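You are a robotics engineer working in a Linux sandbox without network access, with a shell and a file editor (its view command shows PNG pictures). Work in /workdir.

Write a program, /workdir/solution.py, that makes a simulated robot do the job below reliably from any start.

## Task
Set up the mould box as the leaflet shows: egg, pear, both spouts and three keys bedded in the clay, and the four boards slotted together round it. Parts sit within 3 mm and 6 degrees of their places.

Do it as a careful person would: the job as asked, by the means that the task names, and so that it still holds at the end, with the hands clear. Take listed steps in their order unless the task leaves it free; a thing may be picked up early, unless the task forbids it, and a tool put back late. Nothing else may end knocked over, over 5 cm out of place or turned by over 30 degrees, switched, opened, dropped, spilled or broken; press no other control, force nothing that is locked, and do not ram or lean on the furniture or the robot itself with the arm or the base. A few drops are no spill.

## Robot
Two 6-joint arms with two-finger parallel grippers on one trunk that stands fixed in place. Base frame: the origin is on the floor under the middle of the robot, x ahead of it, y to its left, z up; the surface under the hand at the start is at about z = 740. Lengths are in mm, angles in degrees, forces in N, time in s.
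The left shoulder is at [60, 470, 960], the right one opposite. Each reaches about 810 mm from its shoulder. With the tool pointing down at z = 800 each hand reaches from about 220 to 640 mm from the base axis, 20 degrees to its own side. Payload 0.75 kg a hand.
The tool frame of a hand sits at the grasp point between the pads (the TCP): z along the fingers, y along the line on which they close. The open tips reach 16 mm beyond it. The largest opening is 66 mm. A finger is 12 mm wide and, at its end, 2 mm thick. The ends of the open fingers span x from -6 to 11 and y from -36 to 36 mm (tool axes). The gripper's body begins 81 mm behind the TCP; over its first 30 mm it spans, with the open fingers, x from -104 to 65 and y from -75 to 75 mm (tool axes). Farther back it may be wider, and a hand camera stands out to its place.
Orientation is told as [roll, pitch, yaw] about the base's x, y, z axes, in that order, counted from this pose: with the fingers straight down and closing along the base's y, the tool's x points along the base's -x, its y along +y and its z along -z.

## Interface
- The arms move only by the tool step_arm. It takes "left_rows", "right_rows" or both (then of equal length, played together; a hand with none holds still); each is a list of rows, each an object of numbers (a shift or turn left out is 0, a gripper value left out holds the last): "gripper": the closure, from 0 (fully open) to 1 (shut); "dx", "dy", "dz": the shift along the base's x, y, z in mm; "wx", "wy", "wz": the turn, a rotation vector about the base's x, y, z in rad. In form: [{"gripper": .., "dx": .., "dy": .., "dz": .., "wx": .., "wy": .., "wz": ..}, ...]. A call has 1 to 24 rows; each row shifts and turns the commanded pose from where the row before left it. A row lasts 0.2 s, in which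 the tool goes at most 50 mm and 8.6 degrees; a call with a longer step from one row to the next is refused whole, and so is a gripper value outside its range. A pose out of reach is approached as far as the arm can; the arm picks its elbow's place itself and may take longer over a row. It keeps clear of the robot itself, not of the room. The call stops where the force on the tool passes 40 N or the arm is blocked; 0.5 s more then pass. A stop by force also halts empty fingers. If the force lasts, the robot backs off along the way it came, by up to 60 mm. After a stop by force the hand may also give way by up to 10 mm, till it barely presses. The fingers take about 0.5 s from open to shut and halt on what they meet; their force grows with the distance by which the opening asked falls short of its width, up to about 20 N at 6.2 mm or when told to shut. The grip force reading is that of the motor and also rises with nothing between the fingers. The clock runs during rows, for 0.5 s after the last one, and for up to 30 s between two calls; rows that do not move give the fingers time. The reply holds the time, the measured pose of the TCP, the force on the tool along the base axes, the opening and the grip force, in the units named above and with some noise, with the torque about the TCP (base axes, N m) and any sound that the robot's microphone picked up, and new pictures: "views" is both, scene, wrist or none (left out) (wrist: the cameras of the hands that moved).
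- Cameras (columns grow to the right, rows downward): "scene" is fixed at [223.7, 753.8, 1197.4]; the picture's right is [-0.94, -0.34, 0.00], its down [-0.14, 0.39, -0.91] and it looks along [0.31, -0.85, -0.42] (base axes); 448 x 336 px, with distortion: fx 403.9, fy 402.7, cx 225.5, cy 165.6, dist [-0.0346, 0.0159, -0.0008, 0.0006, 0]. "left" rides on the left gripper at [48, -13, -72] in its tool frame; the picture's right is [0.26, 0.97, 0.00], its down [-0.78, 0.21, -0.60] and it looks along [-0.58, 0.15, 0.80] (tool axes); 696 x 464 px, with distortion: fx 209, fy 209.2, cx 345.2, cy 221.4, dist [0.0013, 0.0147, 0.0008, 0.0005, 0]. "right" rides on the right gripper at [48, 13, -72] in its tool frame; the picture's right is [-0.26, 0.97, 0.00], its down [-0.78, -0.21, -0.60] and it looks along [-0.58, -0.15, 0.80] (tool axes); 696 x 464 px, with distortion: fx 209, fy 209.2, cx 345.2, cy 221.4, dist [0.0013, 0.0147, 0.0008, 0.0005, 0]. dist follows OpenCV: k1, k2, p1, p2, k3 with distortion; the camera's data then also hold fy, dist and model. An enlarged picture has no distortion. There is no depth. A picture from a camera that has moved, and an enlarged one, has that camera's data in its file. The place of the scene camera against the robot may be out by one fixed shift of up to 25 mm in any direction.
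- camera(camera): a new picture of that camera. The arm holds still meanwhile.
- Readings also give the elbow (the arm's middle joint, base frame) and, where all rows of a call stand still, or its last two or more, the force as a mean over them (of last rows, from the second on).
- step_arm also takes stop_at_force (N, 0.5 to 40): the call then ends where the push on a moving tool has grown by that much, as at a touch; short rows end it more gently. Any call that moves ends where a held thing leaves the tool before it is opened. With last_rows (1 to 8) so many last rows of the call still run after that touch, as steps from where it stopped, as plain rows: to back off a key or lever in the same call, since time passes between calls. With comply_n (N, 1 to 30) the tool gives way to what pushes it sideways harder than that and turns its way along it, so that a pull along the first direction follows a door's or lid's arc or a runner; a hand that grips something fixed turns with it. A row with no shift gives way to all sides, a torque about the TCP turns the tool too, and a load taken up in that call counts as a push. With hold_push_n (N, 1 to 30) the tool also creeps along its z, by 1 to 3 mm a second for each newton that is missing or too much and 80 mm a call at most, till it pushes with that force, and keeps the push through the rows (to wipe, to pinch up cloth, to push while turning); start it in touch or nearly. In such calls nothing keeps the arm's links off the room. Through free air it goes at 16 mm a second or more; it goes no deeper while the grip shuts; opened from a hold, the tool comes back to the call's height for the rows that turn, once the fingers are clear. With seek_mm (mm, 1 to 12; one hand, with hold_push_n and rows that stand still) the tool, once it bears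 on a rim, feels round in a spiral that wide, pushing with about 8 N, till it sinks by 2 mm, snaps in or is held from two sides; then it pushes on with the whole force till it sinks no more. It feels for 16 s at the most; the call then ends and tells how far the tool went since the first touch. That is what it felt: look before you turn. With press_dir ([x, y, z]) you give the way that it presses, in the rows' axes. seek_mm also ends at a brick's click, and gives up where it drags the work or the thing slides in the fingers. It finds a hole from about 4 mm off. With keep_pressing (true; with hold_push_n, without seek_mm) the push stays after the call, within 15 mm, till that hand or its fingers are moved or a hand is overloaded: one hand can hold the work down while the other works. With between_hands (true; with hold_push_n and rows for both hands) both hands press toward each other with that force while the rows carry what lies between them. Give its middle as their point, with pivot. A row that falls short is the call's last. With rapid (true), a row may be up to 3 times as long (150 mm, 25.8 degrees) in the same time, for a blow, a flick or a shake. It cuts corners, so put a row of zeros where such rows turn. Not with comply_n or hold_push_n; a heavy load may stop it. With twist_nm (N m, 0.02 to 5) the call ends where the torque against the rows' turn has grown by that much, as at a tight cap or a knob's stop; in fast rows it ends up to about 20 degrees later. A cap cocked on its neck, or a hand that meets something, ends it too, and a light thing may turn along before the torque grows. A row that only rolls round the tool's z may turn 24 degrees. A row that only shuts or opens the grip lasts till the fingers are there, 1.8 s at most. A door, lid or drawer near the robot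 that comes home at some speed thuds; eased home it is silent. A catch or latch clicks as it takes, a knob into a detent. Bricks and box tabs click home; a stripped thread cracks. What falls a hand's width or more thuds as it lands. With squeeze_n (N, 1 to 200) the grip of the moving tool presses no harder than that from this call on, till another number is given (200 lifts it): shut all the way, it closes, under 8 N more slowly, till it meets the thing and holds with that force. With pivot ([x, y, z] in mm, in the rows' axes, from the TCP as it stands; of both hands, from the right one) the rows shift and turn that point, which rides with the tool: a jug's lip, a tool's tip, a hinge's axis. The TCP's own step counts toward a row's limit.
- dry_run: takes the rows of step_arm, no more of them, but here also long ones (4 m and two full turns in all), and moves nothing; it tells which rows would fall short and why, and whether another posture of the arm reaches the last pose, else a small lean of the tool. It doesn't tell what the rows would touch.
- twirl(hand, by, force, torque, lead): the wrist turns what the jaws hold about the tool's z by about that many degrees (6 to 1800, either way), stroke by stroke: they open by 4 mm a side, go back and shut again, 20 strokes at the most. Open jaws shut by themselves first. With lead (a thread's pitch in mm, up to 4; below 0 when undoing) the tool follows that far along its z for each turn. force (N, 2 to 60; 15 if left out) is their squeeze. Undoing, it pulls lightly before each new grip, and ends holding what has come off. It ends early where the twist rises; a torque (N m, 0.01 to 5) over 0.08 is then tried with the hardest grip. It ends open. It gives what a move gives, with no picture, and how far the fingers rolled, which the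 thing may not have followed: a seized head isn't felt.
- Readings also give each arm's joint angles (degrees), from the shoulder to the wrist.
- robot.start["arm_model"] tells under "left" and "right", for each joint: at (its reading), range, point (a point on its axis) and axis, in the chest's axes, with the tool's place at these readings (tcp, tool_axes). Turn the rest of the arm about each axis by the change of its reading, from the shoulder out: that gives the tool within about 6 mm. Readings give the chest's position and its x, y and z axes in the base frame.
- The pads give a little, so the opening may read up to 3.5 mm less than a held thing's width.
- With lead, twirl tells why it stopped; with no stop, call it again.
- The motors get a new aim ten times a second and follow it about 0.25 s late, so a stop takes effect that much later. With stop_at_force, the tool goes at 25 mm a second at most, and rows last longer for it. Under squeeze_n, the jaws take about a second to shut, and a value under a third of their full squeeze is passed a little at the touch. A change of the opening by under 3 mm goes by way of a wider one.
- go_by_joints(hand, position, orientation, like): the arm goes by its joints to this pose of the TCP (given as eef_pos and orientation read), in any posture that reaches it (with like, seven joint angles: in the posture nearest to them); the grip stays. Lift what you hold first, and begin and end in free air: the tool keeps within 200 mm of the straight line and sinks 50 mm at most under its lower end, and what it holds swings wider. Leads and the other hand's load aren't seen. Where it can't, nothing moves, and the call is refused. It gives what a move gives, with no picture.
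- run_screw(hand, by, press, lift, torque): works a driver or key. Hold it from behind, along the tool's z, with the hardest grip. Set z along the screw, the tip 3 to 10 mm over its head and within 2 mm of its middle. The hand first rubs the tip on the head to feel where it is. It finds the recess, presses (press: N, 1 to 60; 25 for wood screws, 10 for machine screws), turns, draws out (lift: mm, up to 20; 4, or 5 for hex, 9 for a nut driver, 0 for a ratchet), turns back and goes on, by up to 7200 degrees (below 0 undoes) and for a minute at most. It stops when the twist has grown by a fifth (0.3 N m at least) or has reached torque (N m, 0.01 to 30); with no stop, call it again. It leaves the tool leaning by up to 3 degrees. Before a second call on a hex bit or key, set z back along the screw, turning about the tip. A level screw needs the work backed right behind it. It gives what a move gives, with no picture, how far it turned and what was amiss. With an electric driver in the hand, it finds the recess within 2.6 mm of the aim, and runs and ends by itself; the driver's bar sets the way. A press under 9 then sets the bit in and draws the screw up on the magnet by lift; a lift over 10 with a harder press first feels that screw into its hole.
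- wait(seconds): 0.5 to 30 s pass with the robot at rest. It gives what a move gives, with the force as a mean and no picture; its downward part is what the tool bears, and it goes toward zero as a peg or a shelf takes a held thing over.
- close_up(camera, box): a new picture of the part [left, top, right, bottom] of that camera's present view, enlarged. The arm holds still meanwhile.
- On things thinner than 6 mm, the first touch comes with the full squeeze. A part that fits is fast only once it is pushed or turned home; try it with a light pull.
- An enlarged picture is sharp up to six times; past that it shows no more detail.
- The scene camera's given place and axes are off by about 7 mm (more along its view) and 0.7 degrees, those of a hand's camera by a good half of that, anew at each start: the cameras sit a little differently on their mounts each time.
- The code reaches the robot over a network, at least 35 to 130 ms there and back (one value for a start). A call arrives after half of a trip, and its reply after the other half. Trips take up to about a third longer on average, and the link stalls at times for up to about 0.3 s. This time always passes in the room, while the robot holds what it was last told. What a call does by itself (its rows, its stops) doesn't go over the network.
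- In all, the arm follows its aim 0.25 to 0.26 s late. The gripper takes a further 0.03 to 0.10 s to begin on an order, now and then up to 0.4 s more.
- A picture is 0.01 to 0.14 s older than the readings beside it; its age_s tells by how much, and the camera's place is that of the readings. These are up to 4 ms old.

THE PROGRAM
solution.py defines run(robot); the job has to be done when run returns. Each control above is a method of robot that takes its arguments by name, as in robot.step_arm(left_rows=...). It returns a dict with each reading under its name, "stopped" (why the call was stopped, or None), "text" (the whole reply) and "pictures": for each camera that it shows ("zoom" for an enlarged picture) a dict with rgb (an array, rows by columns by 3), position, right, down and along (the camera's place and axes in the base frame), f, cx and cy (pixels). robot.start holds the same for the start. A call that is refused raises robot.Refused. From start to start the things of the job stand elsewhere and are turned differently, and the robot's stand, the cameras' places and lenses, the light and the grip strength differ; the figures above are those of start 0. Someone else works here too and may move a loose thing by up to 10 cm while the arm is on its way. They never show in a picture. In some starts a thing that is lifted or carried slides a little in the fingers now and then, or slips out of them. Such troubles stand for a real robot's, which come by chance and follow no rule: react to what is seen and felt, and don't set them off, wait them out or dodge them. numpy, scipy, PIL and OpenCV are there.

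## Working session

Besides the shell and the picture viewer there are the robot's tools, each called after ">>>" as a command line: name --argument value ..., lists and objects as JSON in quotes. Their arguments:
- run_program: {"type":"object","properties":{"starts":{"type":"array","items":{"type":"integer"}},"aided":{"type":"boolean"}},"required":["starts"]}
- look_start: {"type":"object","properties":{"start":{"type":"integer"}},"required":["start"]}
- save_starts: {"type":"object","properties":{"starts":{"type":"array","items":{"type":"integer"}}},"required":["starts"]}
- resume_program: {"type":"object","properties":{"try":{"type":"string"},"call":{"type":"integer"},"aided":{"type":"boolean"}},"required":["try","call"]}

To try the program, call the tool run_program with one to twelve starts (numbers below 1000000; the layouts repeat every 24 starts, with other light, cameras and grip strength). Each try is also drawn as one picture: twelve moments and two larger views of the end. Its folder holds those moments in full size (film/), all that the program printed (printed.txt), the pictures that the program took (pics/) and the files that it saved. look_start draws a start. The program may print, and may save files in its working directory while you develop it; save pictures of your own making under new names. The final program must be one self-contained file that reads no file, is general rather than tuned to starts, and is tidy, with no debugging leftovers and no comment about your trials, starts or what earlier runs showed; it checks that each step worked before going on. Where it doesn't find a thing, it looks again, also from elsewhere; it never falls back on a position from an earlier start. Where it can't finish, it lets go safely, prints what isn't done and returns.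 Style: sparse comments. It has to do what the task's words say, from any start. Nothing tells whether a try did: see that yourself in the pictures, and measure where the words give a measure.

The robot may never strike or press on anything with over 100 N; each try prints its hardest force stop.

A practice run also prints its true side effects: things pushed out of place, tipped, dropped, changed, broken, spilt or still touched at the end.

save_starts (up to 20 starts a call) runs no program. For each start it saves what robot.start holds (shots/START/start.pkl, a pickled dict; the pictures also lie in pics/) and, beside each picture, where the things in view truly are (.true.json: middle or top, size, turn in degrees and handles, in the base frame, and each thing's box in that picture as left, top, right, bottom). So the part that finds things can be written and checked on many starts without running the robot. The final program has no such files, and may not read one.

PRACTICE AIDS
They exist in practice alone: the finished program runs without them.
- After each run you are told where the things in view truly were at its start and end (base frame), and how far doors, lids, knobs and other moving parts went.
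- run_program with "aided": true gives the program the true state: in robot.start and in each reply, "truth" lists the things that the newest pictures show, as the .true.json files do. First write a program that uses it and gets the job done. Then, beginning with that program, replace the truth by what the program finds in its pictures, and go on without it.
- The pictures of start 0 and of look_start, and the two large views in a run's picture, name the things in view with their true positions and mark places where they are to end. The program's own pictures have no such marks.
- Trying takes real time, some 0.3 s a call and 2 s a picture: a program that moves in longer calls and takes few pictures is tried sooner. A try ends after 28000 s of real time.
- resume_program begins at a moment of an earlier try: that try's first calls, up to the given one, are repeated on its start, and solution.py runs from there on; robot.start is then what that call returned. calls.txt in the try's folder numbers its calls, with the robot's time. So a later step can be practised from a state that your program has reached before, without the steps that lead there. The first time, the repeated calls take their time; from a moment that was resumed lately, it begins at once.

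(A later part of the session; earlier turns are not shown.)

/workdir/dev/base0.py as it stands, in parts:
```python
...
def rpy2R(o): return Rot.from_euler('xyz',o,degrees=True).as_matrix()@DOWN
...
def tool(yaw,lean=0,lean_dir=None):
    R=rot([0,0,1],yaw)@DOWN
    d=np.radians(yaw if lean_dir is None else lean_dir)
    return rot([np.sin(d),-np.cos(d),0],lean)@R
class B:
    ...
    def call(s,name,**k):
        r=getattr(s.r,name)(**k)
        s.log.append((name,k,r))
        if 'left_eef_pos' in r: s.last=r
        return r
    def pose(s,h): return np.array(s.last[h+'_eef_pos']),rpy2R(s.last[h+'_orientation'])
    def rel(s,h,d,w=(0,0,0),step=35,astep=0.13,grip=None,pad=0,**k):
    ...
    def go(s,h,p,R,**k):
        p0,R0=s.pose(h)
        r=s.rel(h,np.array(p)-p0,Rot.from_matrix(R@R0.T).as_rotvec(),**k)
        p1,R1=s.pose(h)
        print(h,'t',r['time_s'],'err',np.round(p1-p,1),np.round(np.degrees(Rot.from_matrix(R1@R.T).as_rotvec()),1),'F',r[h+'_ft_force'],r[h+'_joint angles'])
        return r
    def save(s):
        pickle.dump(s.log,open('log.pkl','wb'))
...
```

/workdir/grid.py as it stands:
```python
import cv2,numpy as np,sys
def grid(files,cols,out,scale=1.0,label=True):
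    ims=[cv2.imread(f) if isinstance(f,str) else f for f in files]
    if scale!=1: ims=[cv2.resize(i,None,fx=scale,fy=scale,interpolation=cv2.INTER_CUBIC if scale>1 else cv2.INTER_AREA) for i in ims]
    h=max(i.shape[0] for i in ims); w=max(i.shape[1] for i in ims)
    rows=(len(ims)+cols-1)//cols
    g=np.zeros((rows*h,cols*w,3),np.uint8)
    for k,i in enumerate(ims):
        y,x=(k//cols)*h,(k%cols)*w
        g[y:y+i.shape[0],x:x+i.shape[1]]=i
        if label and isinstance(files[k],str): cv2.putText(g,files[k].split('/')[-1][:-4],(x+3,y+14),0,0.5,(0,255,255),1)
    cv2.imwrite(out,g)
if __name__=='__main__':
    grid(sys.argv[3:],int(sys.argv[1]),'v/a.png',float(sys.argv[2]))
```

View /workdir/v/a.png

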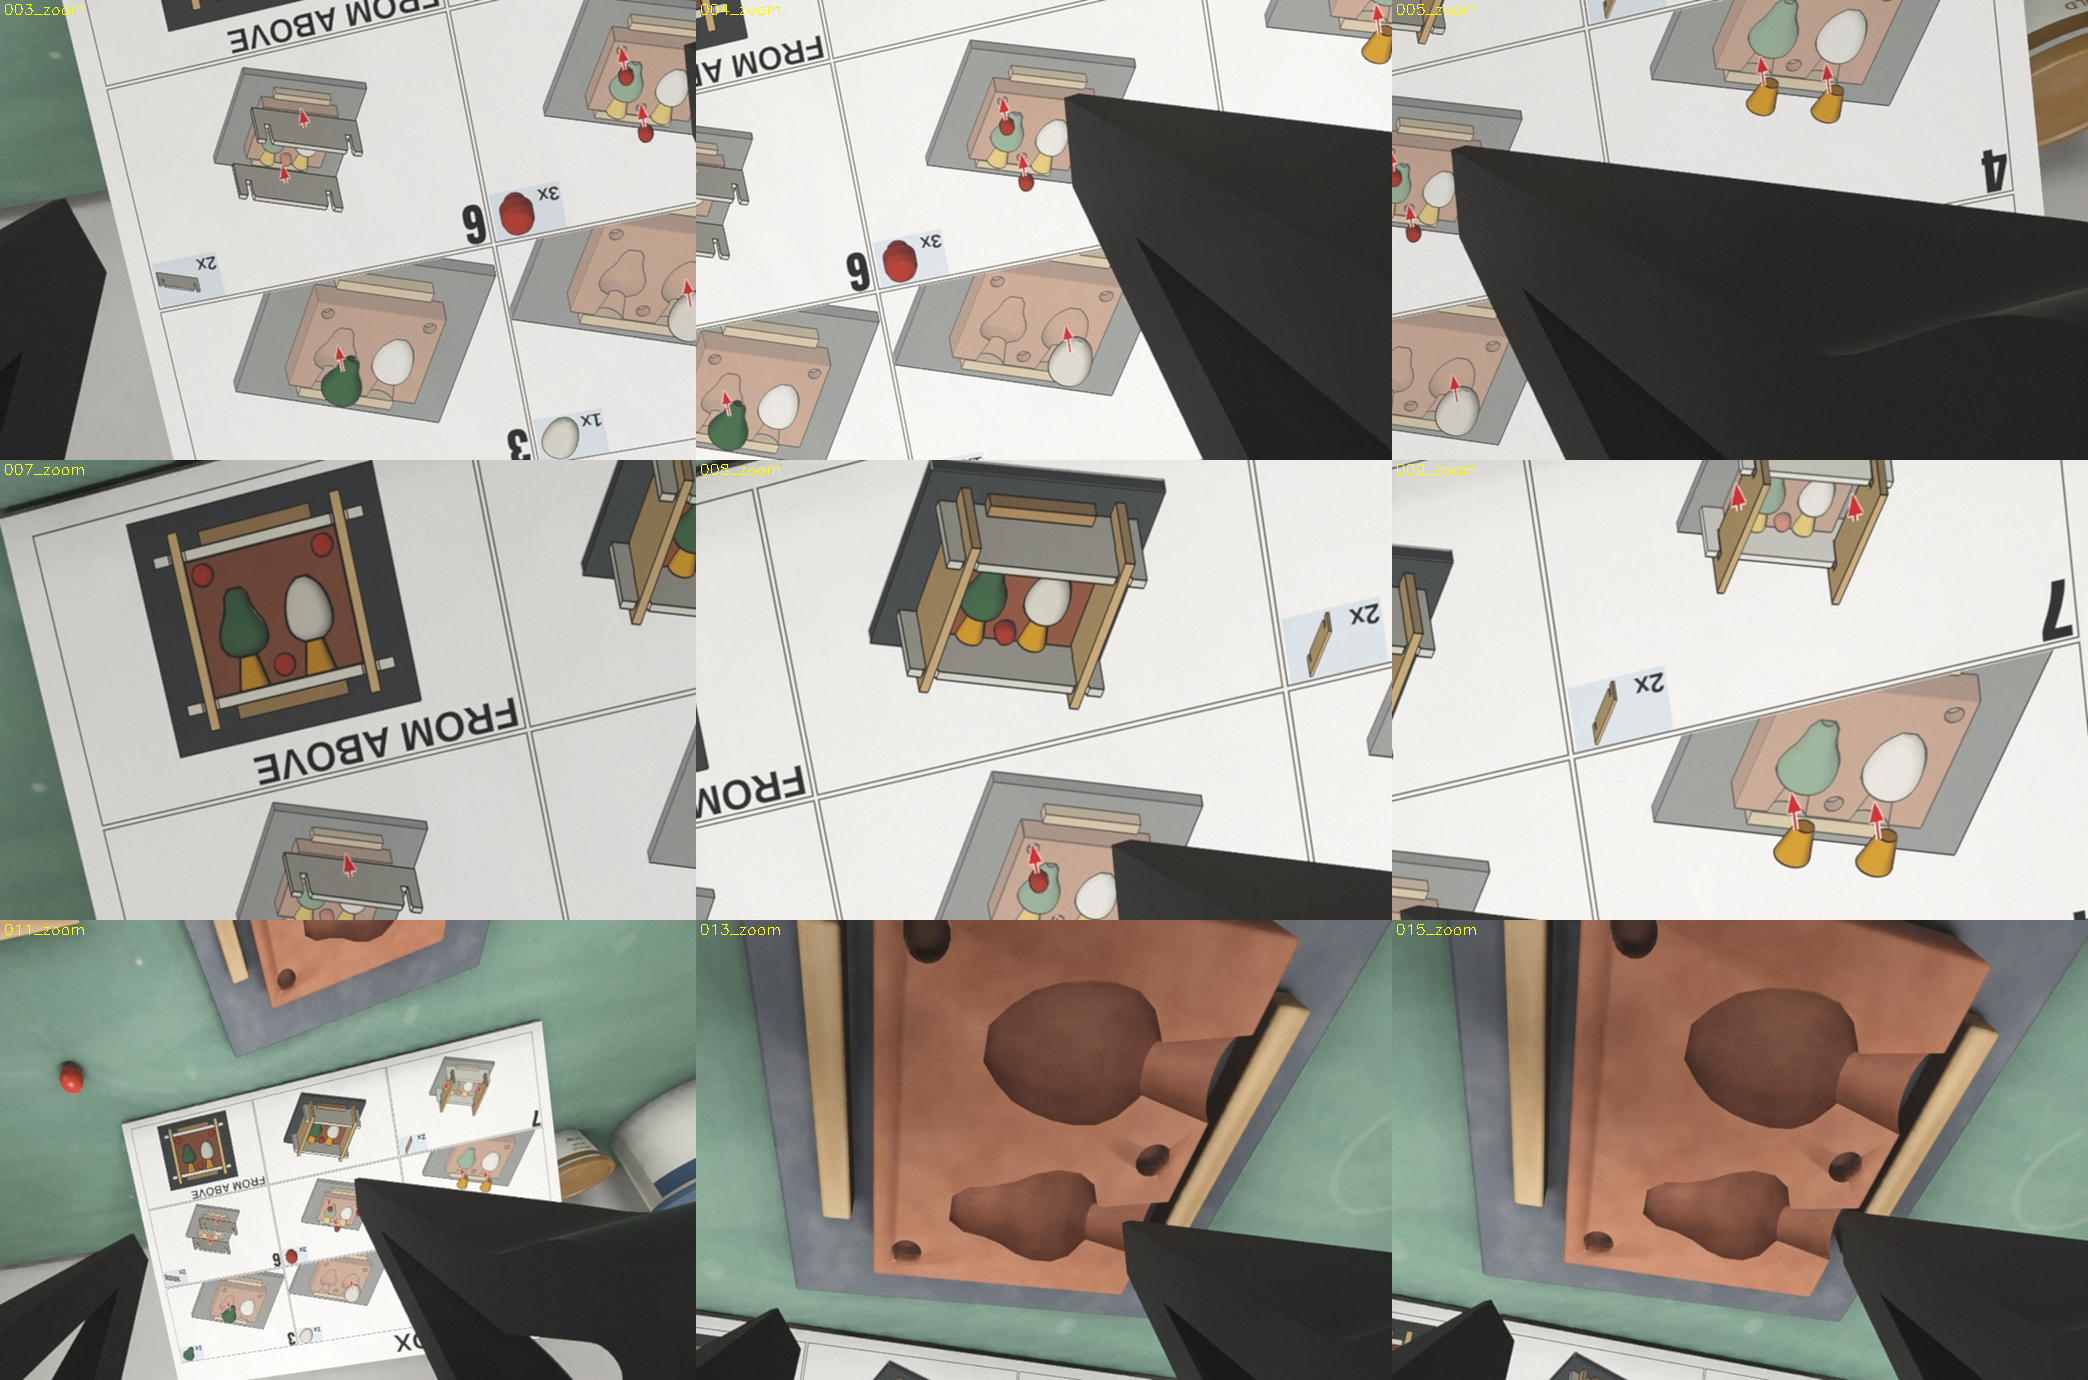

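```bash
cd /workdir; python3 grid.py 3 1 $(ls runs/006_start1/pics/*zoom.png | tail -12)
```

```text
(no output)
```

View /workdir/v/a.png

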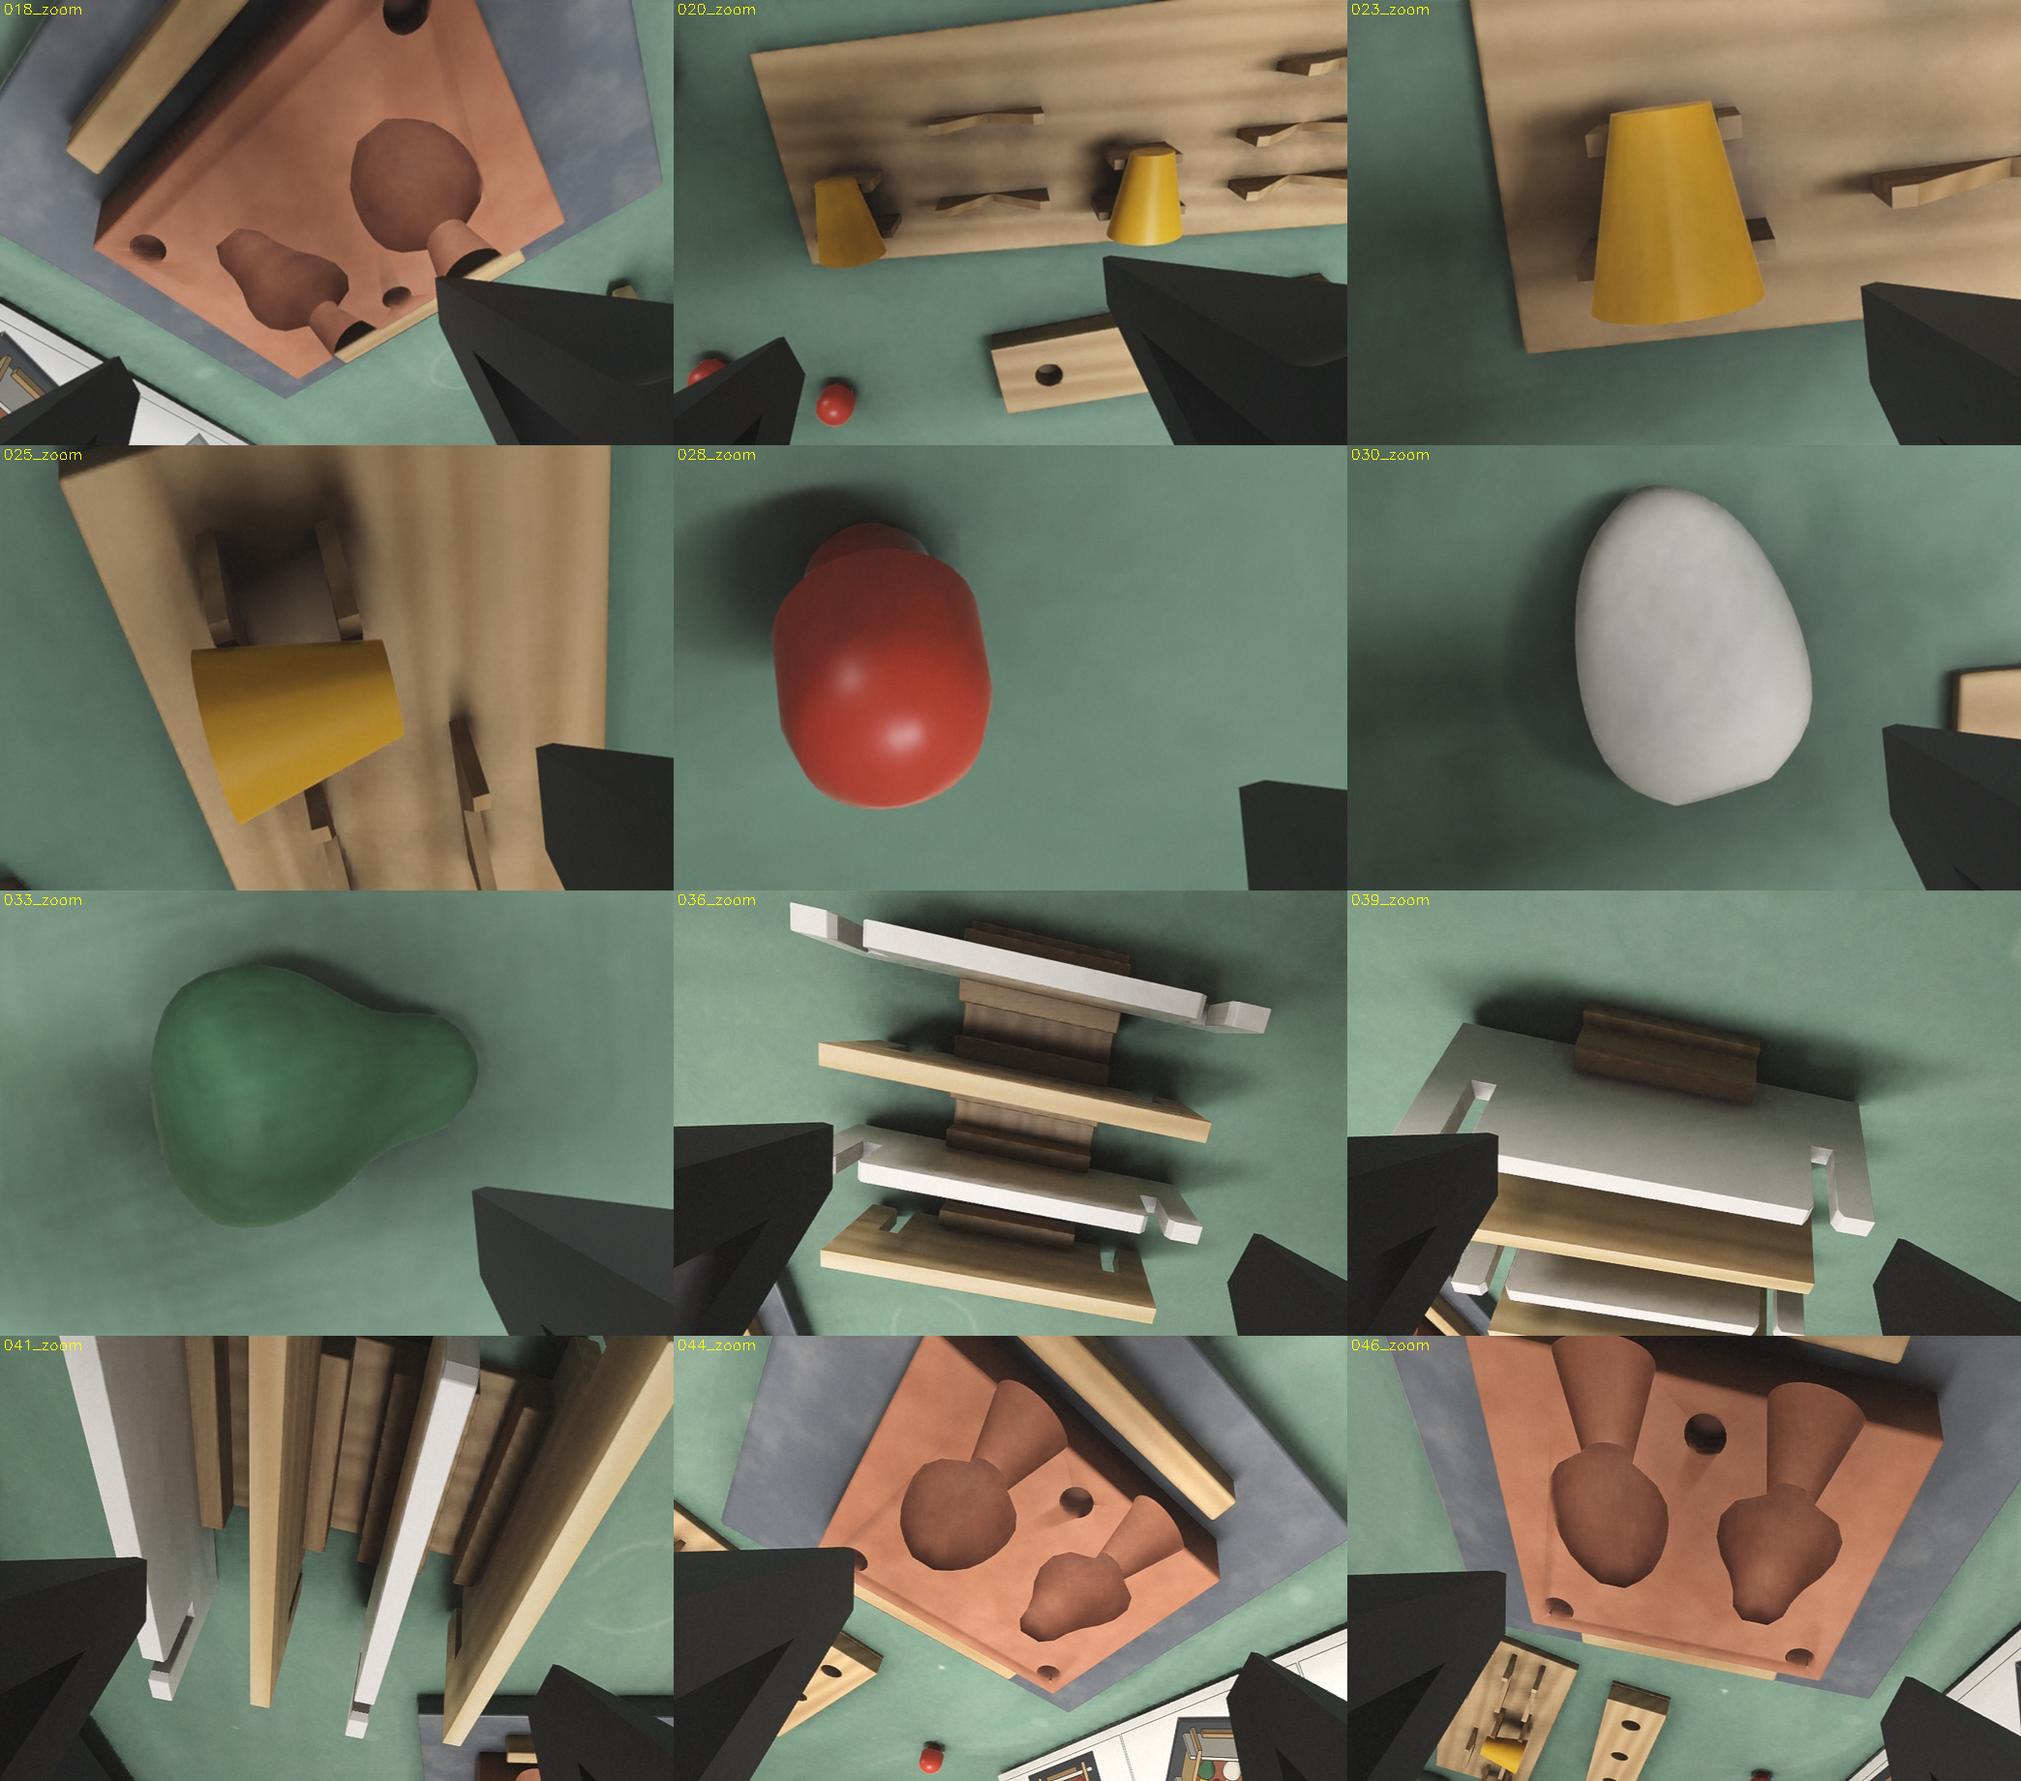

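```bash
cd /workdir; cat > dev/kin0.py <<'E'
import numpy as np
from scipy.spatial.transform import Rotation as Rot
def Rx(a): c,s=np.cos(a),np.sin(a); return np.array([[1,0,0],[0,c,-s],[0,s,c]])
def Ry(a): c,s=np.cos(a),np.sin(a); return np.array([[c,0,s],[0,1,0],[-s,0,c]])
def Rz(a): c,s=np.cos(a),np.sin(a); return np.array([[c,-s,0],[s,c,0],[0,0,1]])
L1=np.hypot(300,60); A1=np.arctan2(60,300); L2=300.; L3=199.7
SH={'left':np.array([60,470,960.]),'right':np.array([60,-470,960.])}
def readq(r,h):
    q=np.radians(np.array(r[h+'_joint angles'])[[0,1,3,4,5,6]])
    if h=='left': q=q*[-1,1,1,-1,1,-1]
    return q
def fk(h,q,jac=False):
    R0=Rz(q[0]); R1=R0@Ry(q[1]); E=SH[h]+R1@[60,0,300]
    R2=R1@Ry(q[2]); W=E+R2[:,2]*L2
    R3=R2@Rz(q[3]); R4=R3@Ry(q[4]); R5=R4@Rz(q[5]); p=W+R5[:,2]*L3
    if not jac: return p,R5
    ax=[np.array([0,0,1.]),R0[:,1],R0[:,1],R2[:,2],R3[:,1],R4[:,2]]; pt=[SH[h],SH[h],E,W,W,W]
    return p,R5,np.array([np.r_[np.cross(a,p-o),a] for a,o in zip(ax,pt)]).T
def ik(h,p,R):
    W=p-R[:,2]*L3-SH[h]; d=np.linalg.norm(W)
    if d>L1+L2: return None
    q0=np.arctan2(W[1],W[0]); th=np.arctan2(np.hypot(W[0],W[1]),W[2])
    q1=th-np.arccos((L1*L1+d*d-L2*L2)/(2*L1*d))-A1
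    q2=np.arccos((d*d-L1*L1-L2*L2)/(2*L1*L2))+A1
    M=(Rz(q0)@Ry(q1+q2)).T@R
    return np.array([q0,q1,q2,np.arctan2(M[1,2],M[0,2]),np.arccos(M[2,2]),np.arctan2(M[2,1],-M[2,0])])
E
python3 - <<'E'
import sys; sys.path.insert(0,'dev')
from kin0 import *; from base0 import rpy2R
import pickle,json
np.set_printoptions(precision=2,suppress=True,linewidth=150)
log=pickle.load(open('runs/006_start1/log.pkl','rb'))
for n,k,r in log:
    if n!='step_arm': continue
    h='left' if 'left_rows' in k else 'right'
    q=readq(r,h); p,R=fk(h,q); R1=rpy2R(r[h+'_orientation'])
    qi=ik(h,np.array(r[h+'_eef_pos']),R1)
    print(h,p-r[h+'_eef_pos'],np.degrees(Rot.from_matrix(R@R1.T).as_rotvec()),None if qi is None else np.degrees(qi-q), r['stopped'])
for i in range(24):
    seen={}
    for c in ('scene','left','right'):
        for t in json.load(open(f'shots/{i}/pics/000_{c}.true.json'))['things']: seen[(t['name'],tuple(t['centre']))]=t
    out=[]
    for k,t in sorted(seen.items(),key=lambda kt:kt[0][1]):
        if k[0] in('long board','short board'):
            a=np.radians(t['yaw']); u=np.array([np.cos(a),np.sin(a)]); n=np.array([-u[1],u[0]]); d=np.array(t['centre'][:2])-[60,470]
            out.append(f"{abs(d@n):.0f}/{abs(d@u):.0f}")
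        if k[0]=='mould board': m=t
    c=np.array(m['centre'][:2])
    print(i,'rack n/u',out,'mould L %.0f R %.0f'%(np.linalg.norm(c-[60,470]),np.linalg.norm(c-[60,-470])),m['yaw'])
E
```

```text
left [0.14 0.28 0.09] [0.06 0.13 0.02] [-0.06 -0.09  0.11  0.01 -0.16 -0.04] None
right [ 0.37 -0.21 -0.16] [-0.03  0.09 -0.04] [ 0.05 -0.95  1.88 -0.05 -0.98  0.25] None
right [ 0.21  0.08 -0.34] [-0.04 -0.02  0.03] [-0.   -0.21  0.34  0.03 -0.12  0.08] None
right [-0.08  0.32 -0.48] [-0.1   0.09  0.06] [-0.03 -0.84  1.59  0.   -0.89  0.06] None
right [-0.21  0.2  -1.01] [-0.08  0.08  0.11] [-0.02 -0.36  0.54 -0.01 -0.29  0.09] None
right [ 0.49  0.01 -0.09] [ 0.01 -0.08  0.09] [ 0.02 -0.43  0.83  0.02 -0.35  0.01] None
right [-0.09 -0.23 -0.09] [-0.03  0.05 -0.04] [ 0.02 -0.01 -0.01  0.01 -0.04 -0.02] None
right [-0.   -0.44 -0.25] [-0.02  0.11  0.03] [ 0.05 -0.08  0.07  0.01 -0.11  0.08] None
right [ 0.57 -0.05  0.24] [-0.06 -0.04  0.03] [-0.02 -0.03  0.13  0.09 -0.04 -0.07] None
right [ 0.16  0.27 -0.36] [-0.08  0.06  0.13] [-0.04 -0.09  0.09  0.03 -0.07  0.09] None
right [0.4  0.12 0.22] [-0.03  0.08  0.14] [-0.04 -0.09  0.18  0.05 -0.17  0.07] None
right [-0.09  0.45 -0.04] [-0.01  0.1   0.11] [-0.03 -0.11  0.17 -0.04 -0.14  0.09] None
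right [ 0.36 -0.24  0.24] [-0.09  0.06  0.02] [ 0.03 -0.09  0.15  0.06 -0.15  0.04] None
left [ 0.17 -0.22 -0.19] [ 0.02  0.09 -0.1 ] [ 0.01 -0.11  0.11  0.02 -0.08 -0.1 ] None
left [ 0.34 -0.5   0.2 ] [ 0.07 -0.01 -0.09] [-0.   -0.13  0.14 -0.02 -0.04 -0.1 ] None
left [ 0.73 -0.01 -0.07] [ 0.08 -0.03 -0.03] [ 0.01 -0.12  0.17 -0.1  -0.03  0.04] None
left [-0.   -0.32  0.16] [ 0.02  0.02 -0.  ] [ 0.03 -0.06  0.14 -0.01 -0.11  0.03] None
left [-0.08 -0.27 -0.67] [ 0.05  0.03 -0.14] [ 0.02 -0.2   0.26 -0.01 -0.15 -0.08] None
0 rack n/u ['368/2', '414/3', '460/2', '506/3'] mould L 640 R 641 -93.0
1 rack n/u ['281/179', '327/178', '372/178', '419/178'] mould L 681 R 680 10.0
2 rack n/u ['501/69', '547/69', '593/69', '639/69'] mould L 616 R 625 12.0
3 rack n/u ['411/76', '457/76', '502/76', '549/76'] mould L 648 R 671 -95.0
4 rack n/u ['441/51', '487/51', '533/51', '579/52'] mould L 703 R 610 83.0
5 rack n/u ['279/304', '325/304', '371/304', '417/305'] mould L 652 R 653 -89.0
6 rack n/u ['433/155', '479/155', '525/155', '570/155'] mould L 674 R 714 177.0
7 rack n/u ['300/282', '346/281', '392/282', '438/281'] mould L 708 R 548 -90.0
8 rack n/u ['517/172', '563/172', '609/172', '655/173'] mould L 513 R 590 102.0
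9 rack n/u ['429/74', '475/74', '521/74', '567/74'] mould L 660 R 656 -96.0
10 rack n/u ['286/398', '332/399', '378/399', '424/398'] mould L 597 R 692 -94.0
11 rack n/u ['419/151', '466/151', '512/151', '558/151'] mould L 639 R 668 -96.0
12 rack n/u ['462/191', '508/191', '554/191', '600/190'] mould L 582 R 541 -7.0
13 rack n/u ['307/385', '353/385', '399/385', '445/385'] mould L 738 R 660 -92.0
14 rack n/u ['299/155', '344/155', '391/156', '437/156'] mould L 704 R 630 102.0
15 rack n/u ['346/223', '393/223', '439/223', '485/223'] mould L 622 R 578 89.0
16 rack n/u ['464/3', '509/3', '555/3', '602/3'] mould L 643 R 649 -4.0
17 rack n/u ['151/472', '197/472', '243/472', '289/471'] mould L 752 R 677 -88.0
18 rack n/u ['548/2', '594/1', '640/2', '686/0'] mould L 543 R 617 180.0
19 rack n/u ['454/57', '500/56', '546/57', '592/56'] mould L 724 R 647 -12.0
20 rack n/u ['413/82', '459/81', '505/82', '551/81'] mould L 632 R 731 -170.0
21 rack n/u ['413/13', '460/12', '506/13', '552/14'] mould L 648 R 656 -176.0
22 rack n/u ['300/175', '345/174', '391/175', '437/174'] mould L 692 R 654 174.0
23 rack n/u ['459/17', '506/17', '551/18', '598/18'] mould L 561 R 572 -21.0
```

```bash
cd /workdir; cat dev/base0.py - > solution.py <<'E'
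def run(robot):
    b=B(robot)
    def show(r,h): print(r['time_s'],r['stopped'],r[h+'_eef_pos'],r[h+'_orientation'],r[h+'_ft_force'],r[h+'_finger_gap'],r[h+'_finger_force'])
    try:
        b.go('left',[330,330,1050],tool(0))
        b.go('right',[480,-50,900],tool(43,25),grip=1.0)
        b.go('right',[520,-5,830],tool(43,25),pad=2,views='both')
        r=b.rel('right',[0,0,-75],step=5,stop_at_force=8,views='both'); show(r,'right'); print(r['text'])
        r=b.rel('right',[0,0,4]); show(r,'right')
        for i in range(10):
            r=b.rel('right',[-12,0,0],step=4); show(r,'right')
        r=b.rel('right',[0,0,0],views='both')
        r=b.rel('right',[10,0,0])
        r=b.rel('right',[0,0,120])
        b.go('right',[350,-350,1000],tool(0),grip=0.)
        b.go('left',[313,254,900],tool(-8+90*0-90),grip=0.4,views='both')
        b.go('left',[313,254,822],tool(-98),pad=2,views='both')
        r=b.rel('left',[0,0,0],grip=1.,pad=3,views='both'); show(r,'left')
        for i in range(8):
            r=b.rel('left',[0,10,0],step=4); show(r,'left')
        for i in range(6):
            r=b.rel('left',[10,0,0],step=4); show(r,'left')
        r=b.rel('left',[0,0,0],grip=0.4,pad=3,views='both'); show(r,'left')
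        r=b.rel('left',[0,0,120])
    finally:
        b.save()
E
```

```text
(no output)
```

>>> run_program --starts '[1]'

```text
start 1: the program ran to its end; ended at 55 s after 38 calls; force stops 0; side effects: none; picture: runs/007_start1/film.png
truly, at the start (base frame, mm): mould board middle [552.0, -1.0, 763.0], turned 10.0 degrees; clay egg middle [383.0, -418.0, 759.0], turned -84.0 degrees; pouring spout middle [473.0, -239.0, 774.0], turned -98.0 degrees; clay pear middle [332.0, -150.0, 757.0], turned -146.0 degrees; pouring spout middle [457.0, -348.0, 774.0], turned -98.0 degrees; mould key middle [523.0, -458.0, 753.0], turned 113.0 degrees; mould key middle [552.0, -399.0, 753.0], turned 125.0 degrees; mould key middle [670.0, -228.0, 753.0], turned 128.0 degrees; long board middle [313.0, 254.0, 788.0], turned -98.0 degrees; short board middle [359.0, 248.0, 788.0], turned -98.0 degrees; long board middle [404.0, 242.0, 788.0], turned -98.0 degrees; short board middle [450.0, 235.0, 788.0], turned -98.0 degrees; board rack middle [381.0, 245.0, 754.0], turned -98.0 degrees; model rest middle [456.0, -262.0, 755.0], turned -98.0 degrees; key block middle [555.0, -235.0, 748.0], turned -90.0 degrees
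truly, at the end (base frame, mm): mould board middle [519.0, -7.0, 763.0], turned 12.0 degrees; clay egg middle [383.0, -418.0, 759.0], turned -84.0 degrees; pouring spout middle [473.0, -239.0, 774.0], turned -98.0 degrees; clay pear middle [332.0, -150.0, 757.0], turned -146.0 degrees; pouring spout middle [457.0, -348.0, 774.0], turned -98.0 degrees; mould key middle [523.0, -458.0, 753.0], turned 113.0 degrees; mould key middle [552.0, -399.0, 753.0], turned 125.0 degrees; mould key middle [670.0, -228.0, 753.0], turned 128.0 degrees; long board middle [359.0, 331.0, 788.0], turned -102.0 degrees; short board middle [403.0, 314.0, 788.0], turned -102.0 degrees; long board middle [448.0, 305.0, 788.0], turned -102.0 degrees; short board middle [493.0, 295.0, 788.0], turned -102.0 degrees; board rack middle [425.0, 309.0, 754.0], turned -102.0 degrees; model rest middle [456.0, -262.0, 755.0], turned -98.0 degrees; key block middle [555.0, -235.0, 748.0], turned -90.0 degrees
ommanded pose now lies on the row's line, as far along as the tool got
10.6 None [523.8, -1.0, 783.8] [-0.4, -26.6, 43.9] [-2.1, -2.6, 0.0] 0.0 23.4
11.8 None [521.8, -4.9, 785.6] [-0.6, -27.3, 43.3] [9.7, 7.1, -0.6] 0.0 23.4
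13.0 None [518.2, -9.1, 789.1] [-0.7, -28.1, 42.6] [12.8, 8.1, -1.6] 0.0 23.4
14.2 None [511.9, -13.1, 791.5] [-0.9, -28.2, 42.3] [13.0, 8.4, -0.4] 0.0 23.4
15.4 None [505.1, -16.0, 793.8] [-1.0, -28.5, 41.9] [13.9, 5.2, 0.3] 0.0 23.3
16.6 None [496.3, -18.1, 796.1] [-1.1, -28.8, 41.6] [14.3, 6.0, 1.4] 0.0 22.9
17.8 None [488.6, -19.4, 798.1] [-1.2, -29.0, 41.4] [12.9, 5.8, 1.1] 0.0 23.4
19.0 None [479.4, -20.3, 800.3] [-1.2, -29.2, 41.2] [15.5, 3.2, 2.6] 0.0 23.4
20.3 None [460.8, -14.2, 804.0] [-1.0, -29.2, 41.8] [7.9, 1.7, 4.7] 0.0 23.3
21.5 None [417.6, 2.4, 791.7] [-0.5, -27.4, 44.1] [2.3, 2.8, 0.0] 0.0 23.1
22.7 None [407.7, -3.0, 782.8] [-0.7, -26.6, 43.7] [3.9, 5.3, -3.1] 0.0 23.4
right t 28.5 err [ 7.2  7.7 21.3] [ 0.2 -2.1 -0.1] F [3.0, 1.5, 0.4] [23.7, -7.6, 0.0, 106.0, -0.6, 79.5, 23.9]
left t 31.9 err [0.2 0.5 6.9] [-0.4  0.8  0.7] F [0.3, -0.9, 2.0] [39.9, 2.7, 0.0, 117.3, 0.9, 60.3, -57.9]
left t 33.5 err [ 0.5 -1.7 -1.6] [-0.2  0.3 -0.4] F [0.0, -0.5, 1.3] [40.5, 13.6, 0.0, 122.9, 0.4, 43.7, -58.2]
35.2 None [313.6, 252.2, 820.1] [-0.1, -0.1, -98.5] [1.3, 0.0, 3.8] 8.3 29.9
36.4 None [313.0, 256.5, 820.0] [0.2, -0.3, -99.1] [1.8, -4.7, 4.4] 8.3 29.6
37.6 None [312.2, 266.6, 819.9] [0.2, -0.3, -99.0] [3.5, -4.4, 3.7] 8.3 30.2
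38.8 None [311.9, 274.7, 820.3] [0.3, -0.4, -99.3] [2.4, -4.2, 5.6] 8.3 30.5
40.0 None [312.5, 285.1, 820.2] [0.3, -0.4, -99.3] [3.4, -4.1, 5.2] 8.3 29.6
41.2 None [312.6, 296.2, 820.4] [0.2, -0.4, -99.4] [1.5, -5.7, 4.8] 8.3 29.7
42.4 None [312.8, 305.2, 820.2] [0.2, -0.4, -99.3] [1.7, -4.5, 5.1] 8.3 29.4
43.6 None [313.0, 316.6, 820.5] [0.1, -0.4, -99.3] [1.9, -5.4, 5.8] 8.3 30.0
44.8 None [312.4, 325.0, 820.6] [0.2, -0.4, -99.4] [1.9, -4.4, 5.6] 8.3 29.8
46.0 None [315.4, 328.2, 820.5] [-0.6, -0.1, -99.4] [-6.6, -0.3, 10.6] 8.3 30.3
47.2 None [324.3, 329.0, 820.1] [-0.7, -0.1, -99.0] [-7.5, 1.5, 12.7] 8.3 29.9
48.4 None [334.8, 329.9, 820.4] [-0.7, -0.1, -98.9] [-6.0, 0.2, 8.3] 8.3 29.1
49.6 None [344.3, 330.0, 820.3] [-0.8, -0.1, -98.8] [-7.8, 0.8, 12.3] 8.3 29.6
50.8 None [354.0, 329.8, 820.3] [-0.7, -0.2, -98.8] [-6.5, 1.2, 10.7] 8.3 30.0
52.0 None [364.4, 329.9, 820.2] [-0.6, -0.2, -98.8] [-8.0, 1.1, 14.2] 8.3 29.9
53.6 None [366.4, 332.5, 816.3] [-0.6, -0.1, -98.7] [0.0, 0.2, 1.4] 39.2 0.0
```

```bash
cd /workdir; sed -n 4,40p runs/007_start1/printed.txt | cut -c1-300 | grep -n -i -E "stop|command|note|touch"; cat > dev/lay.py <<'E'
import json,numpy as np
def layout(i):
    seen={}
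    for c in ('scene','left','right'):
        for t in json.load(open(f'/workdir/shots/{i}/pics/000_{c}.true.json'))['things']: seen[(t['name'],tuple(t['centre']))]=t
    return list(seen.values())
E
python3 - <<'E'
import sys; sys.path.insert(0,'dev')
from lay import *
S={'L':np.array([60,470.]),'R':np.array([60,-470.])}
D=595
def minlean(h,c,yaw,s):
    u=np.array([np.cos(yaw),np.sin(yaw)]); n=np.array([-u[1],u[0]]); d=c-S[h]
    for th in range(0,91,5):
        t=np.radians(th)
        if all((d@n)**2+max(0,abs(d@u)-s-200*np.sin(t))**2+(z+200*np.cos(t)-960)**2<D*D for z in (825,910)): return th
    return 99
def boards(c,yaw):
    ux=np.array([np.cos(yaw),np.sin(yaw)]); uy=np.array([-ux[1],ux[0]])
    return {h:[minlean(h,c+62*k*uy,yaw,45) for k in (1,-1)]+[minlean(h,c+72*k*ux,yaw+np.pi/2,30) for k in (1,-1)] for h in 'LR'}
for i in range(24):
    m=[t for t in layout(i) if t['name']=='mould board'][0]; c=np.array(m['centre'][:2]); yaw=np.radians(m['yaw'])
    b=boards(c,yaw)
    best=min((max(boards(c+45*np.array([np.cos(a),np.sin(a)]),yaw+np.radians(dy))['L']),int(np.degrees(a)),dy) for a in np.radians(np.arange(90,271,15)) for dy in (-20,-10,0,10,20))
    best2=min((max(np.minimum(*boards(c+45*np.array([np.cos(a),np.sin(a)]),yaw+np.radians(dy)).values())),int(np.degrees(a)),dy) for a in np.radians(np.arange(90,271,15)) for dy in (-20,-10,0,10,20))
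    print(i,c,m['yaw'],b,'shift L only',best,'both',tuple(int(x) for x in best2))
E
```

```text
1:STOP stopped in row 14 (right hand): the force on the tool changed by as much as was asked; the commanded pose now lies on the row's line, as far along as the tool got
2:9.8 stopped in row 14 (right hand): the force on the tool changed by as much as was asked; the commanded pose now lies on the row's line, as far along as the tool got [524.5, 0.1, 783.4] [-0.3, -27.0, 43.8] [-2.1, -1.1, 1.1] 0.0 23.9
23:stopped in row 14 (right hand): the force on the tool changed by as much as was asked; the commanded pose now lies on the row's line, as far along as the tool got
0 [495.   1.] -93.0 {'L': [45, 0, 50, 0], 'R': [35, 0, 0, 99]} shift L only (25, 105, 0) both (5, 135, 20)
1 [552.  -1.] 10.0 {'L': [15, 99, 60, 15], 'R': [45, 15, 99, 15]} shift L only (50, 150, -10) both (20, 119, 20)
2 [465.   6.] 12.0 {'L': [0, 99, 20, 0], 'R': [25, 0, 65, 0]} shift L only (15, 105, -10) both (0, 119, 10)
3 [523.  16.] -95.0 {'L': [65, 0, 45, 5], 'R': [45, 10, 10, 99]} shift L only (30, 135, 0) both (10, 150, 20)
4 [516. -65.] 83.0 {'L': [25, 99, 25, 99], 'R': [0, 20, 40, 0]} shift L only (60, 135, 0) both (10, 119, -20)
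5 [513.   1.] -89.0 {'L': [45, 5, 99, 5], 'R': [50, 5, 5, 65]} shift L only (35, 105, 0) both (10, 135, 20)
6 [570.  29.] 177.0 {'L': [50, 10, 15, 99], 'R': [30, 99, 30, 99]} shift L only (40, 135, 10) both (30, 119, 20)
7 [ 471. -107.] -90.0 {'L': [65, 25, 99, 30], 'R': [0, 0, 0, 5]} shift L only (99, 90, -20) both (0, 135, 10)
8 [348.  45.] 102.0 {'L': [0, 0, 0, 0], 'R': [0, 15, 30, 0]} shift L only (0, 90, -20) both (0, 90, -20)
9 [520.  -3.] -96.0 {'L': [99, 5, 55, 10], 'R': [40, 5, 5, 99]} shift L only (35, 135, 0) both (10, 180, -20)
10 [499.  65.] -94.0 {'L': [30, 0, 20, 0], 'R': [55, 15, 20, 99]} shift L only (5, 119, 0) both (5, 119, 0)
11 [514.  20.] -96.0 {'L': [60, 0, 40, 0], 'R': [45, 10, 10, 99]} shift L only (25, 135, 0) both (10, 135, 20)
12 [367. -25.] -7.0 {'L': [0, 20, 15, 0], 'R': [5, 0, 0, 0]} shift L only (0, 90, 0) both (0, 90, -20)
13 [575. -58.] -92.0 {'L': [99, 40, 99, 40], 'R': [99, 5, 10, 55]} shift L only (99, 90, -20) both (20, 150, -20)
14 [532. -53.] 102.0 {'L': [20, 50, 30, 99], 'R': [0, 99, 25, 0]} shift L only (99, 90, -20) both (15, 165, -20)
15 [432. -28.] 89.0 {'L': [0, 25, 0, 60], 'R': [0, 5, 25, 0]} shift L only (15, 105, -10) both (0, 90, 20)
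16 [503.   4.] -4.0 {'L': [0, 40, 65, 0], 'R': [99, 0, 45, 5]} shift L only (30, 105, 10) both (10, 210, -20)
17 [597. -57.] -88.0 {'L': [99, 45, 99, 45], 'R': [99, 15, 15, 55]} shift L only (99, 90, -20) both (30, 165, -20)
18 [399.  46.] 180.0 {'L': [0, 0, 0, 0], 'R': [0, 60, 0, 25]} shift L only (0, 90, -20) both (0, 90, -20)
19 [557. -56.] -12.0 {'L': [30, 99, 99, 40], 'R': [99, 0, 45, 5]} shift L only (99, 90, -20) both (15, 165, -20)
20 [551.  72.] -170.0 {'L': [45, 0, 0, 40], 'R': [30, 99, 40, 99]} shift L only (20, 135, 0) both (20, 135, 0)
21 [512.   6.] -176.0 {'L': [60, 0, 5, 45], 'R': [5, 45, 5, 99]} shift L only (30, 105, 0) both (10, 135, 20)
22 [541. -27.] 174.0 {'L': [65, 20, 20, 99], 'R': [5, 60, 5, 55]} shift L only (60, 105, 10) both (15, 180, -20)
23 [376.   7.] -21.0 {'L': [0, 0, 20, 0], 'R': [99, 0, 0, 0]} shift L only (0, 90, 0) both (0, 90, -20)
```

```bash
cd /workdir; cat > dev/plotlay.py <<'E'
import sys; sys.path.insert(0,'/workdir/dev')
from lay import *
import cv2
tiles=[]
for i in range(24):
    sc=0.32; im=np.full((int(760*sc),int(1060*sc),3),255,np.uint8)
    P=lambda p:(int((530-p[1])*sc),int((920-p[0])*sc))
    for sh in ((60,470),(60,-470)):
        for r,c in((595,(200,200,255)),(705,(255,200,200))): cv2.circle(im,P(sh),int(r*sc),c,1)
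    for t in layout(i):
        a=np.radians(t['yaw']); u=np.array([np.cos(a),np.sin(a)]); n=np.array([-u[1],u[0]]); c=np.array(t['centre'][:2]); s=t['size']
        col={'mould key':(0,0,255),'clay pear':(0,140,0),'clay egg':(200,0,200),'pouring spout':(0,190,255)}.get(t['name'],(60,60,60))
        pts=np.array([P(c+x*s[0]/2*u+y*s[1]/2*n) for x,y in((1,1),(1,-1),(-1,-1),(-1,1))])
        cv2.polylines(im,[pts],True,col,1 if col==(60,60,60) else 2)
        if t['name']=='mould board': cv2.line(im,P(c),P(c+60*n),(0,190,255),2)
    cv2.putText(im,str(i),(3,16),0,0.6,(0,0,0),2); cv2.rectangle(im,(0,0),im.shape[1::-1],(0,0,0),1)
    tiles.append(im)
cv2.imwrite('/workdir/v/a.png',np.vstack([np.hstack(tiles[r*6:r*6+6]) for r in range(4)]))
E
python3 dev/plotlay.py
```

```text
(no output)
```

View /workdir/v/a.png

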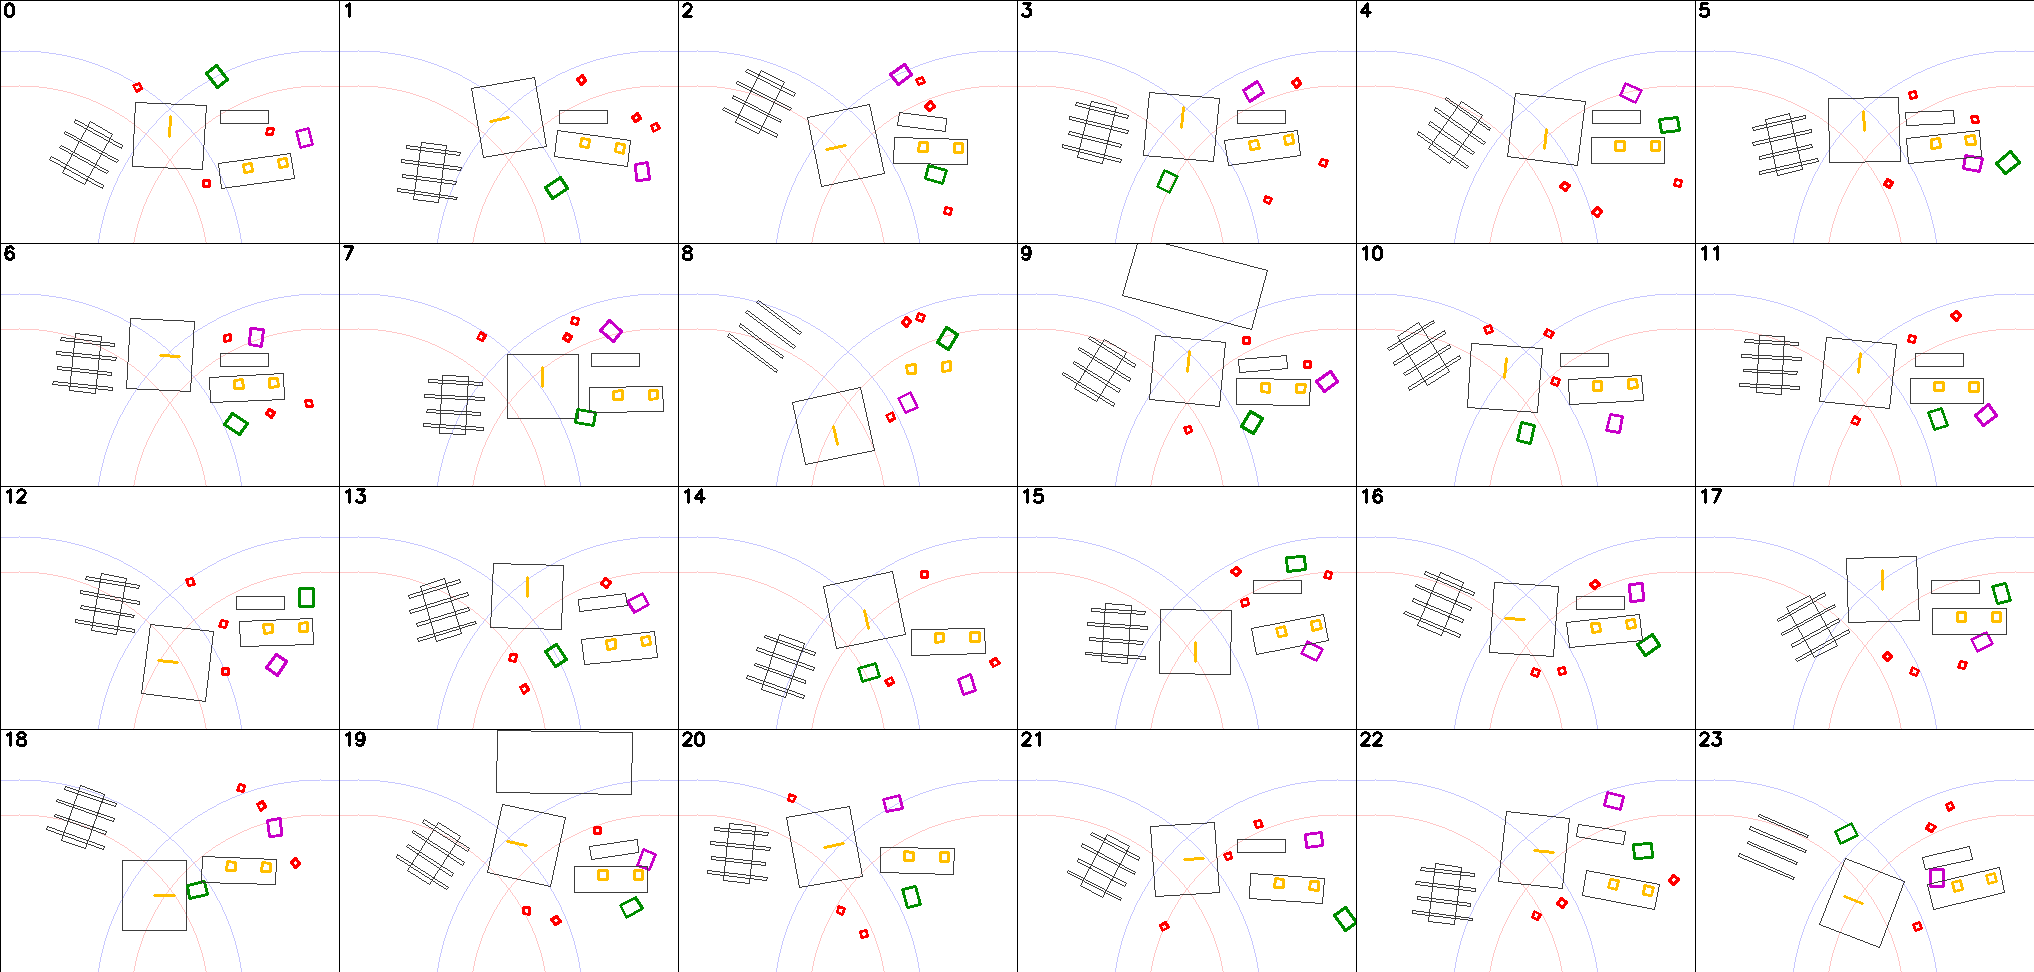

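```bash
cd /workdir; cat dev/base0.py dev/kin0.py - > solution.py <<'E'
def run(robot):
    b=B(robot); out=[]
    cmd={h:b.pose(h) for h in ('left','right')}
    def to(h,p,R,tag,**k):
        p0,R0=cmd[h]
        r=b.rel(h,p-p0,Rot.from_matrix(R@R0.T).as_rotvec(),**k); cmd[h]=(p,R)
        out.append((tag,h,p,R,{a:c for a,c in r.items() if a!='pictures'}))
    try:
        for h,p,R in (('right',[400,-300,900],tool(0)),('right',[560,-40,900],tool(90,35)),('left',[560,140,900],tool(-170,30,-60))):
            p=np.array(p,float); 
            if h=='left': to('right',np.array([400,-400,1000.]),tool(0),'go'); to(h,np.array([400,300,1000.]),tool(-90),'go')
            to(h,p,R,'go',pad=2)
            q0=ik(h,p,R)
            seq=list(np.arange(0,2.01,.2))+list(np.arange(1.8,-2.01,-.2))+list(np.arange(-1.8,0.01,.2))
            for s in seq:
                to(h,*fk(h,q0+np.radians(s)*np.array([1,1,-1,1,1,1])),'loop')
            for i in range(4):
                r=b.call('wait',seconds=8); out.append(('wait',h,p,R,r))
    finally:
        pickle.dump(out,open('out.pkl','wb'))
E
```

```text
(no output)
```

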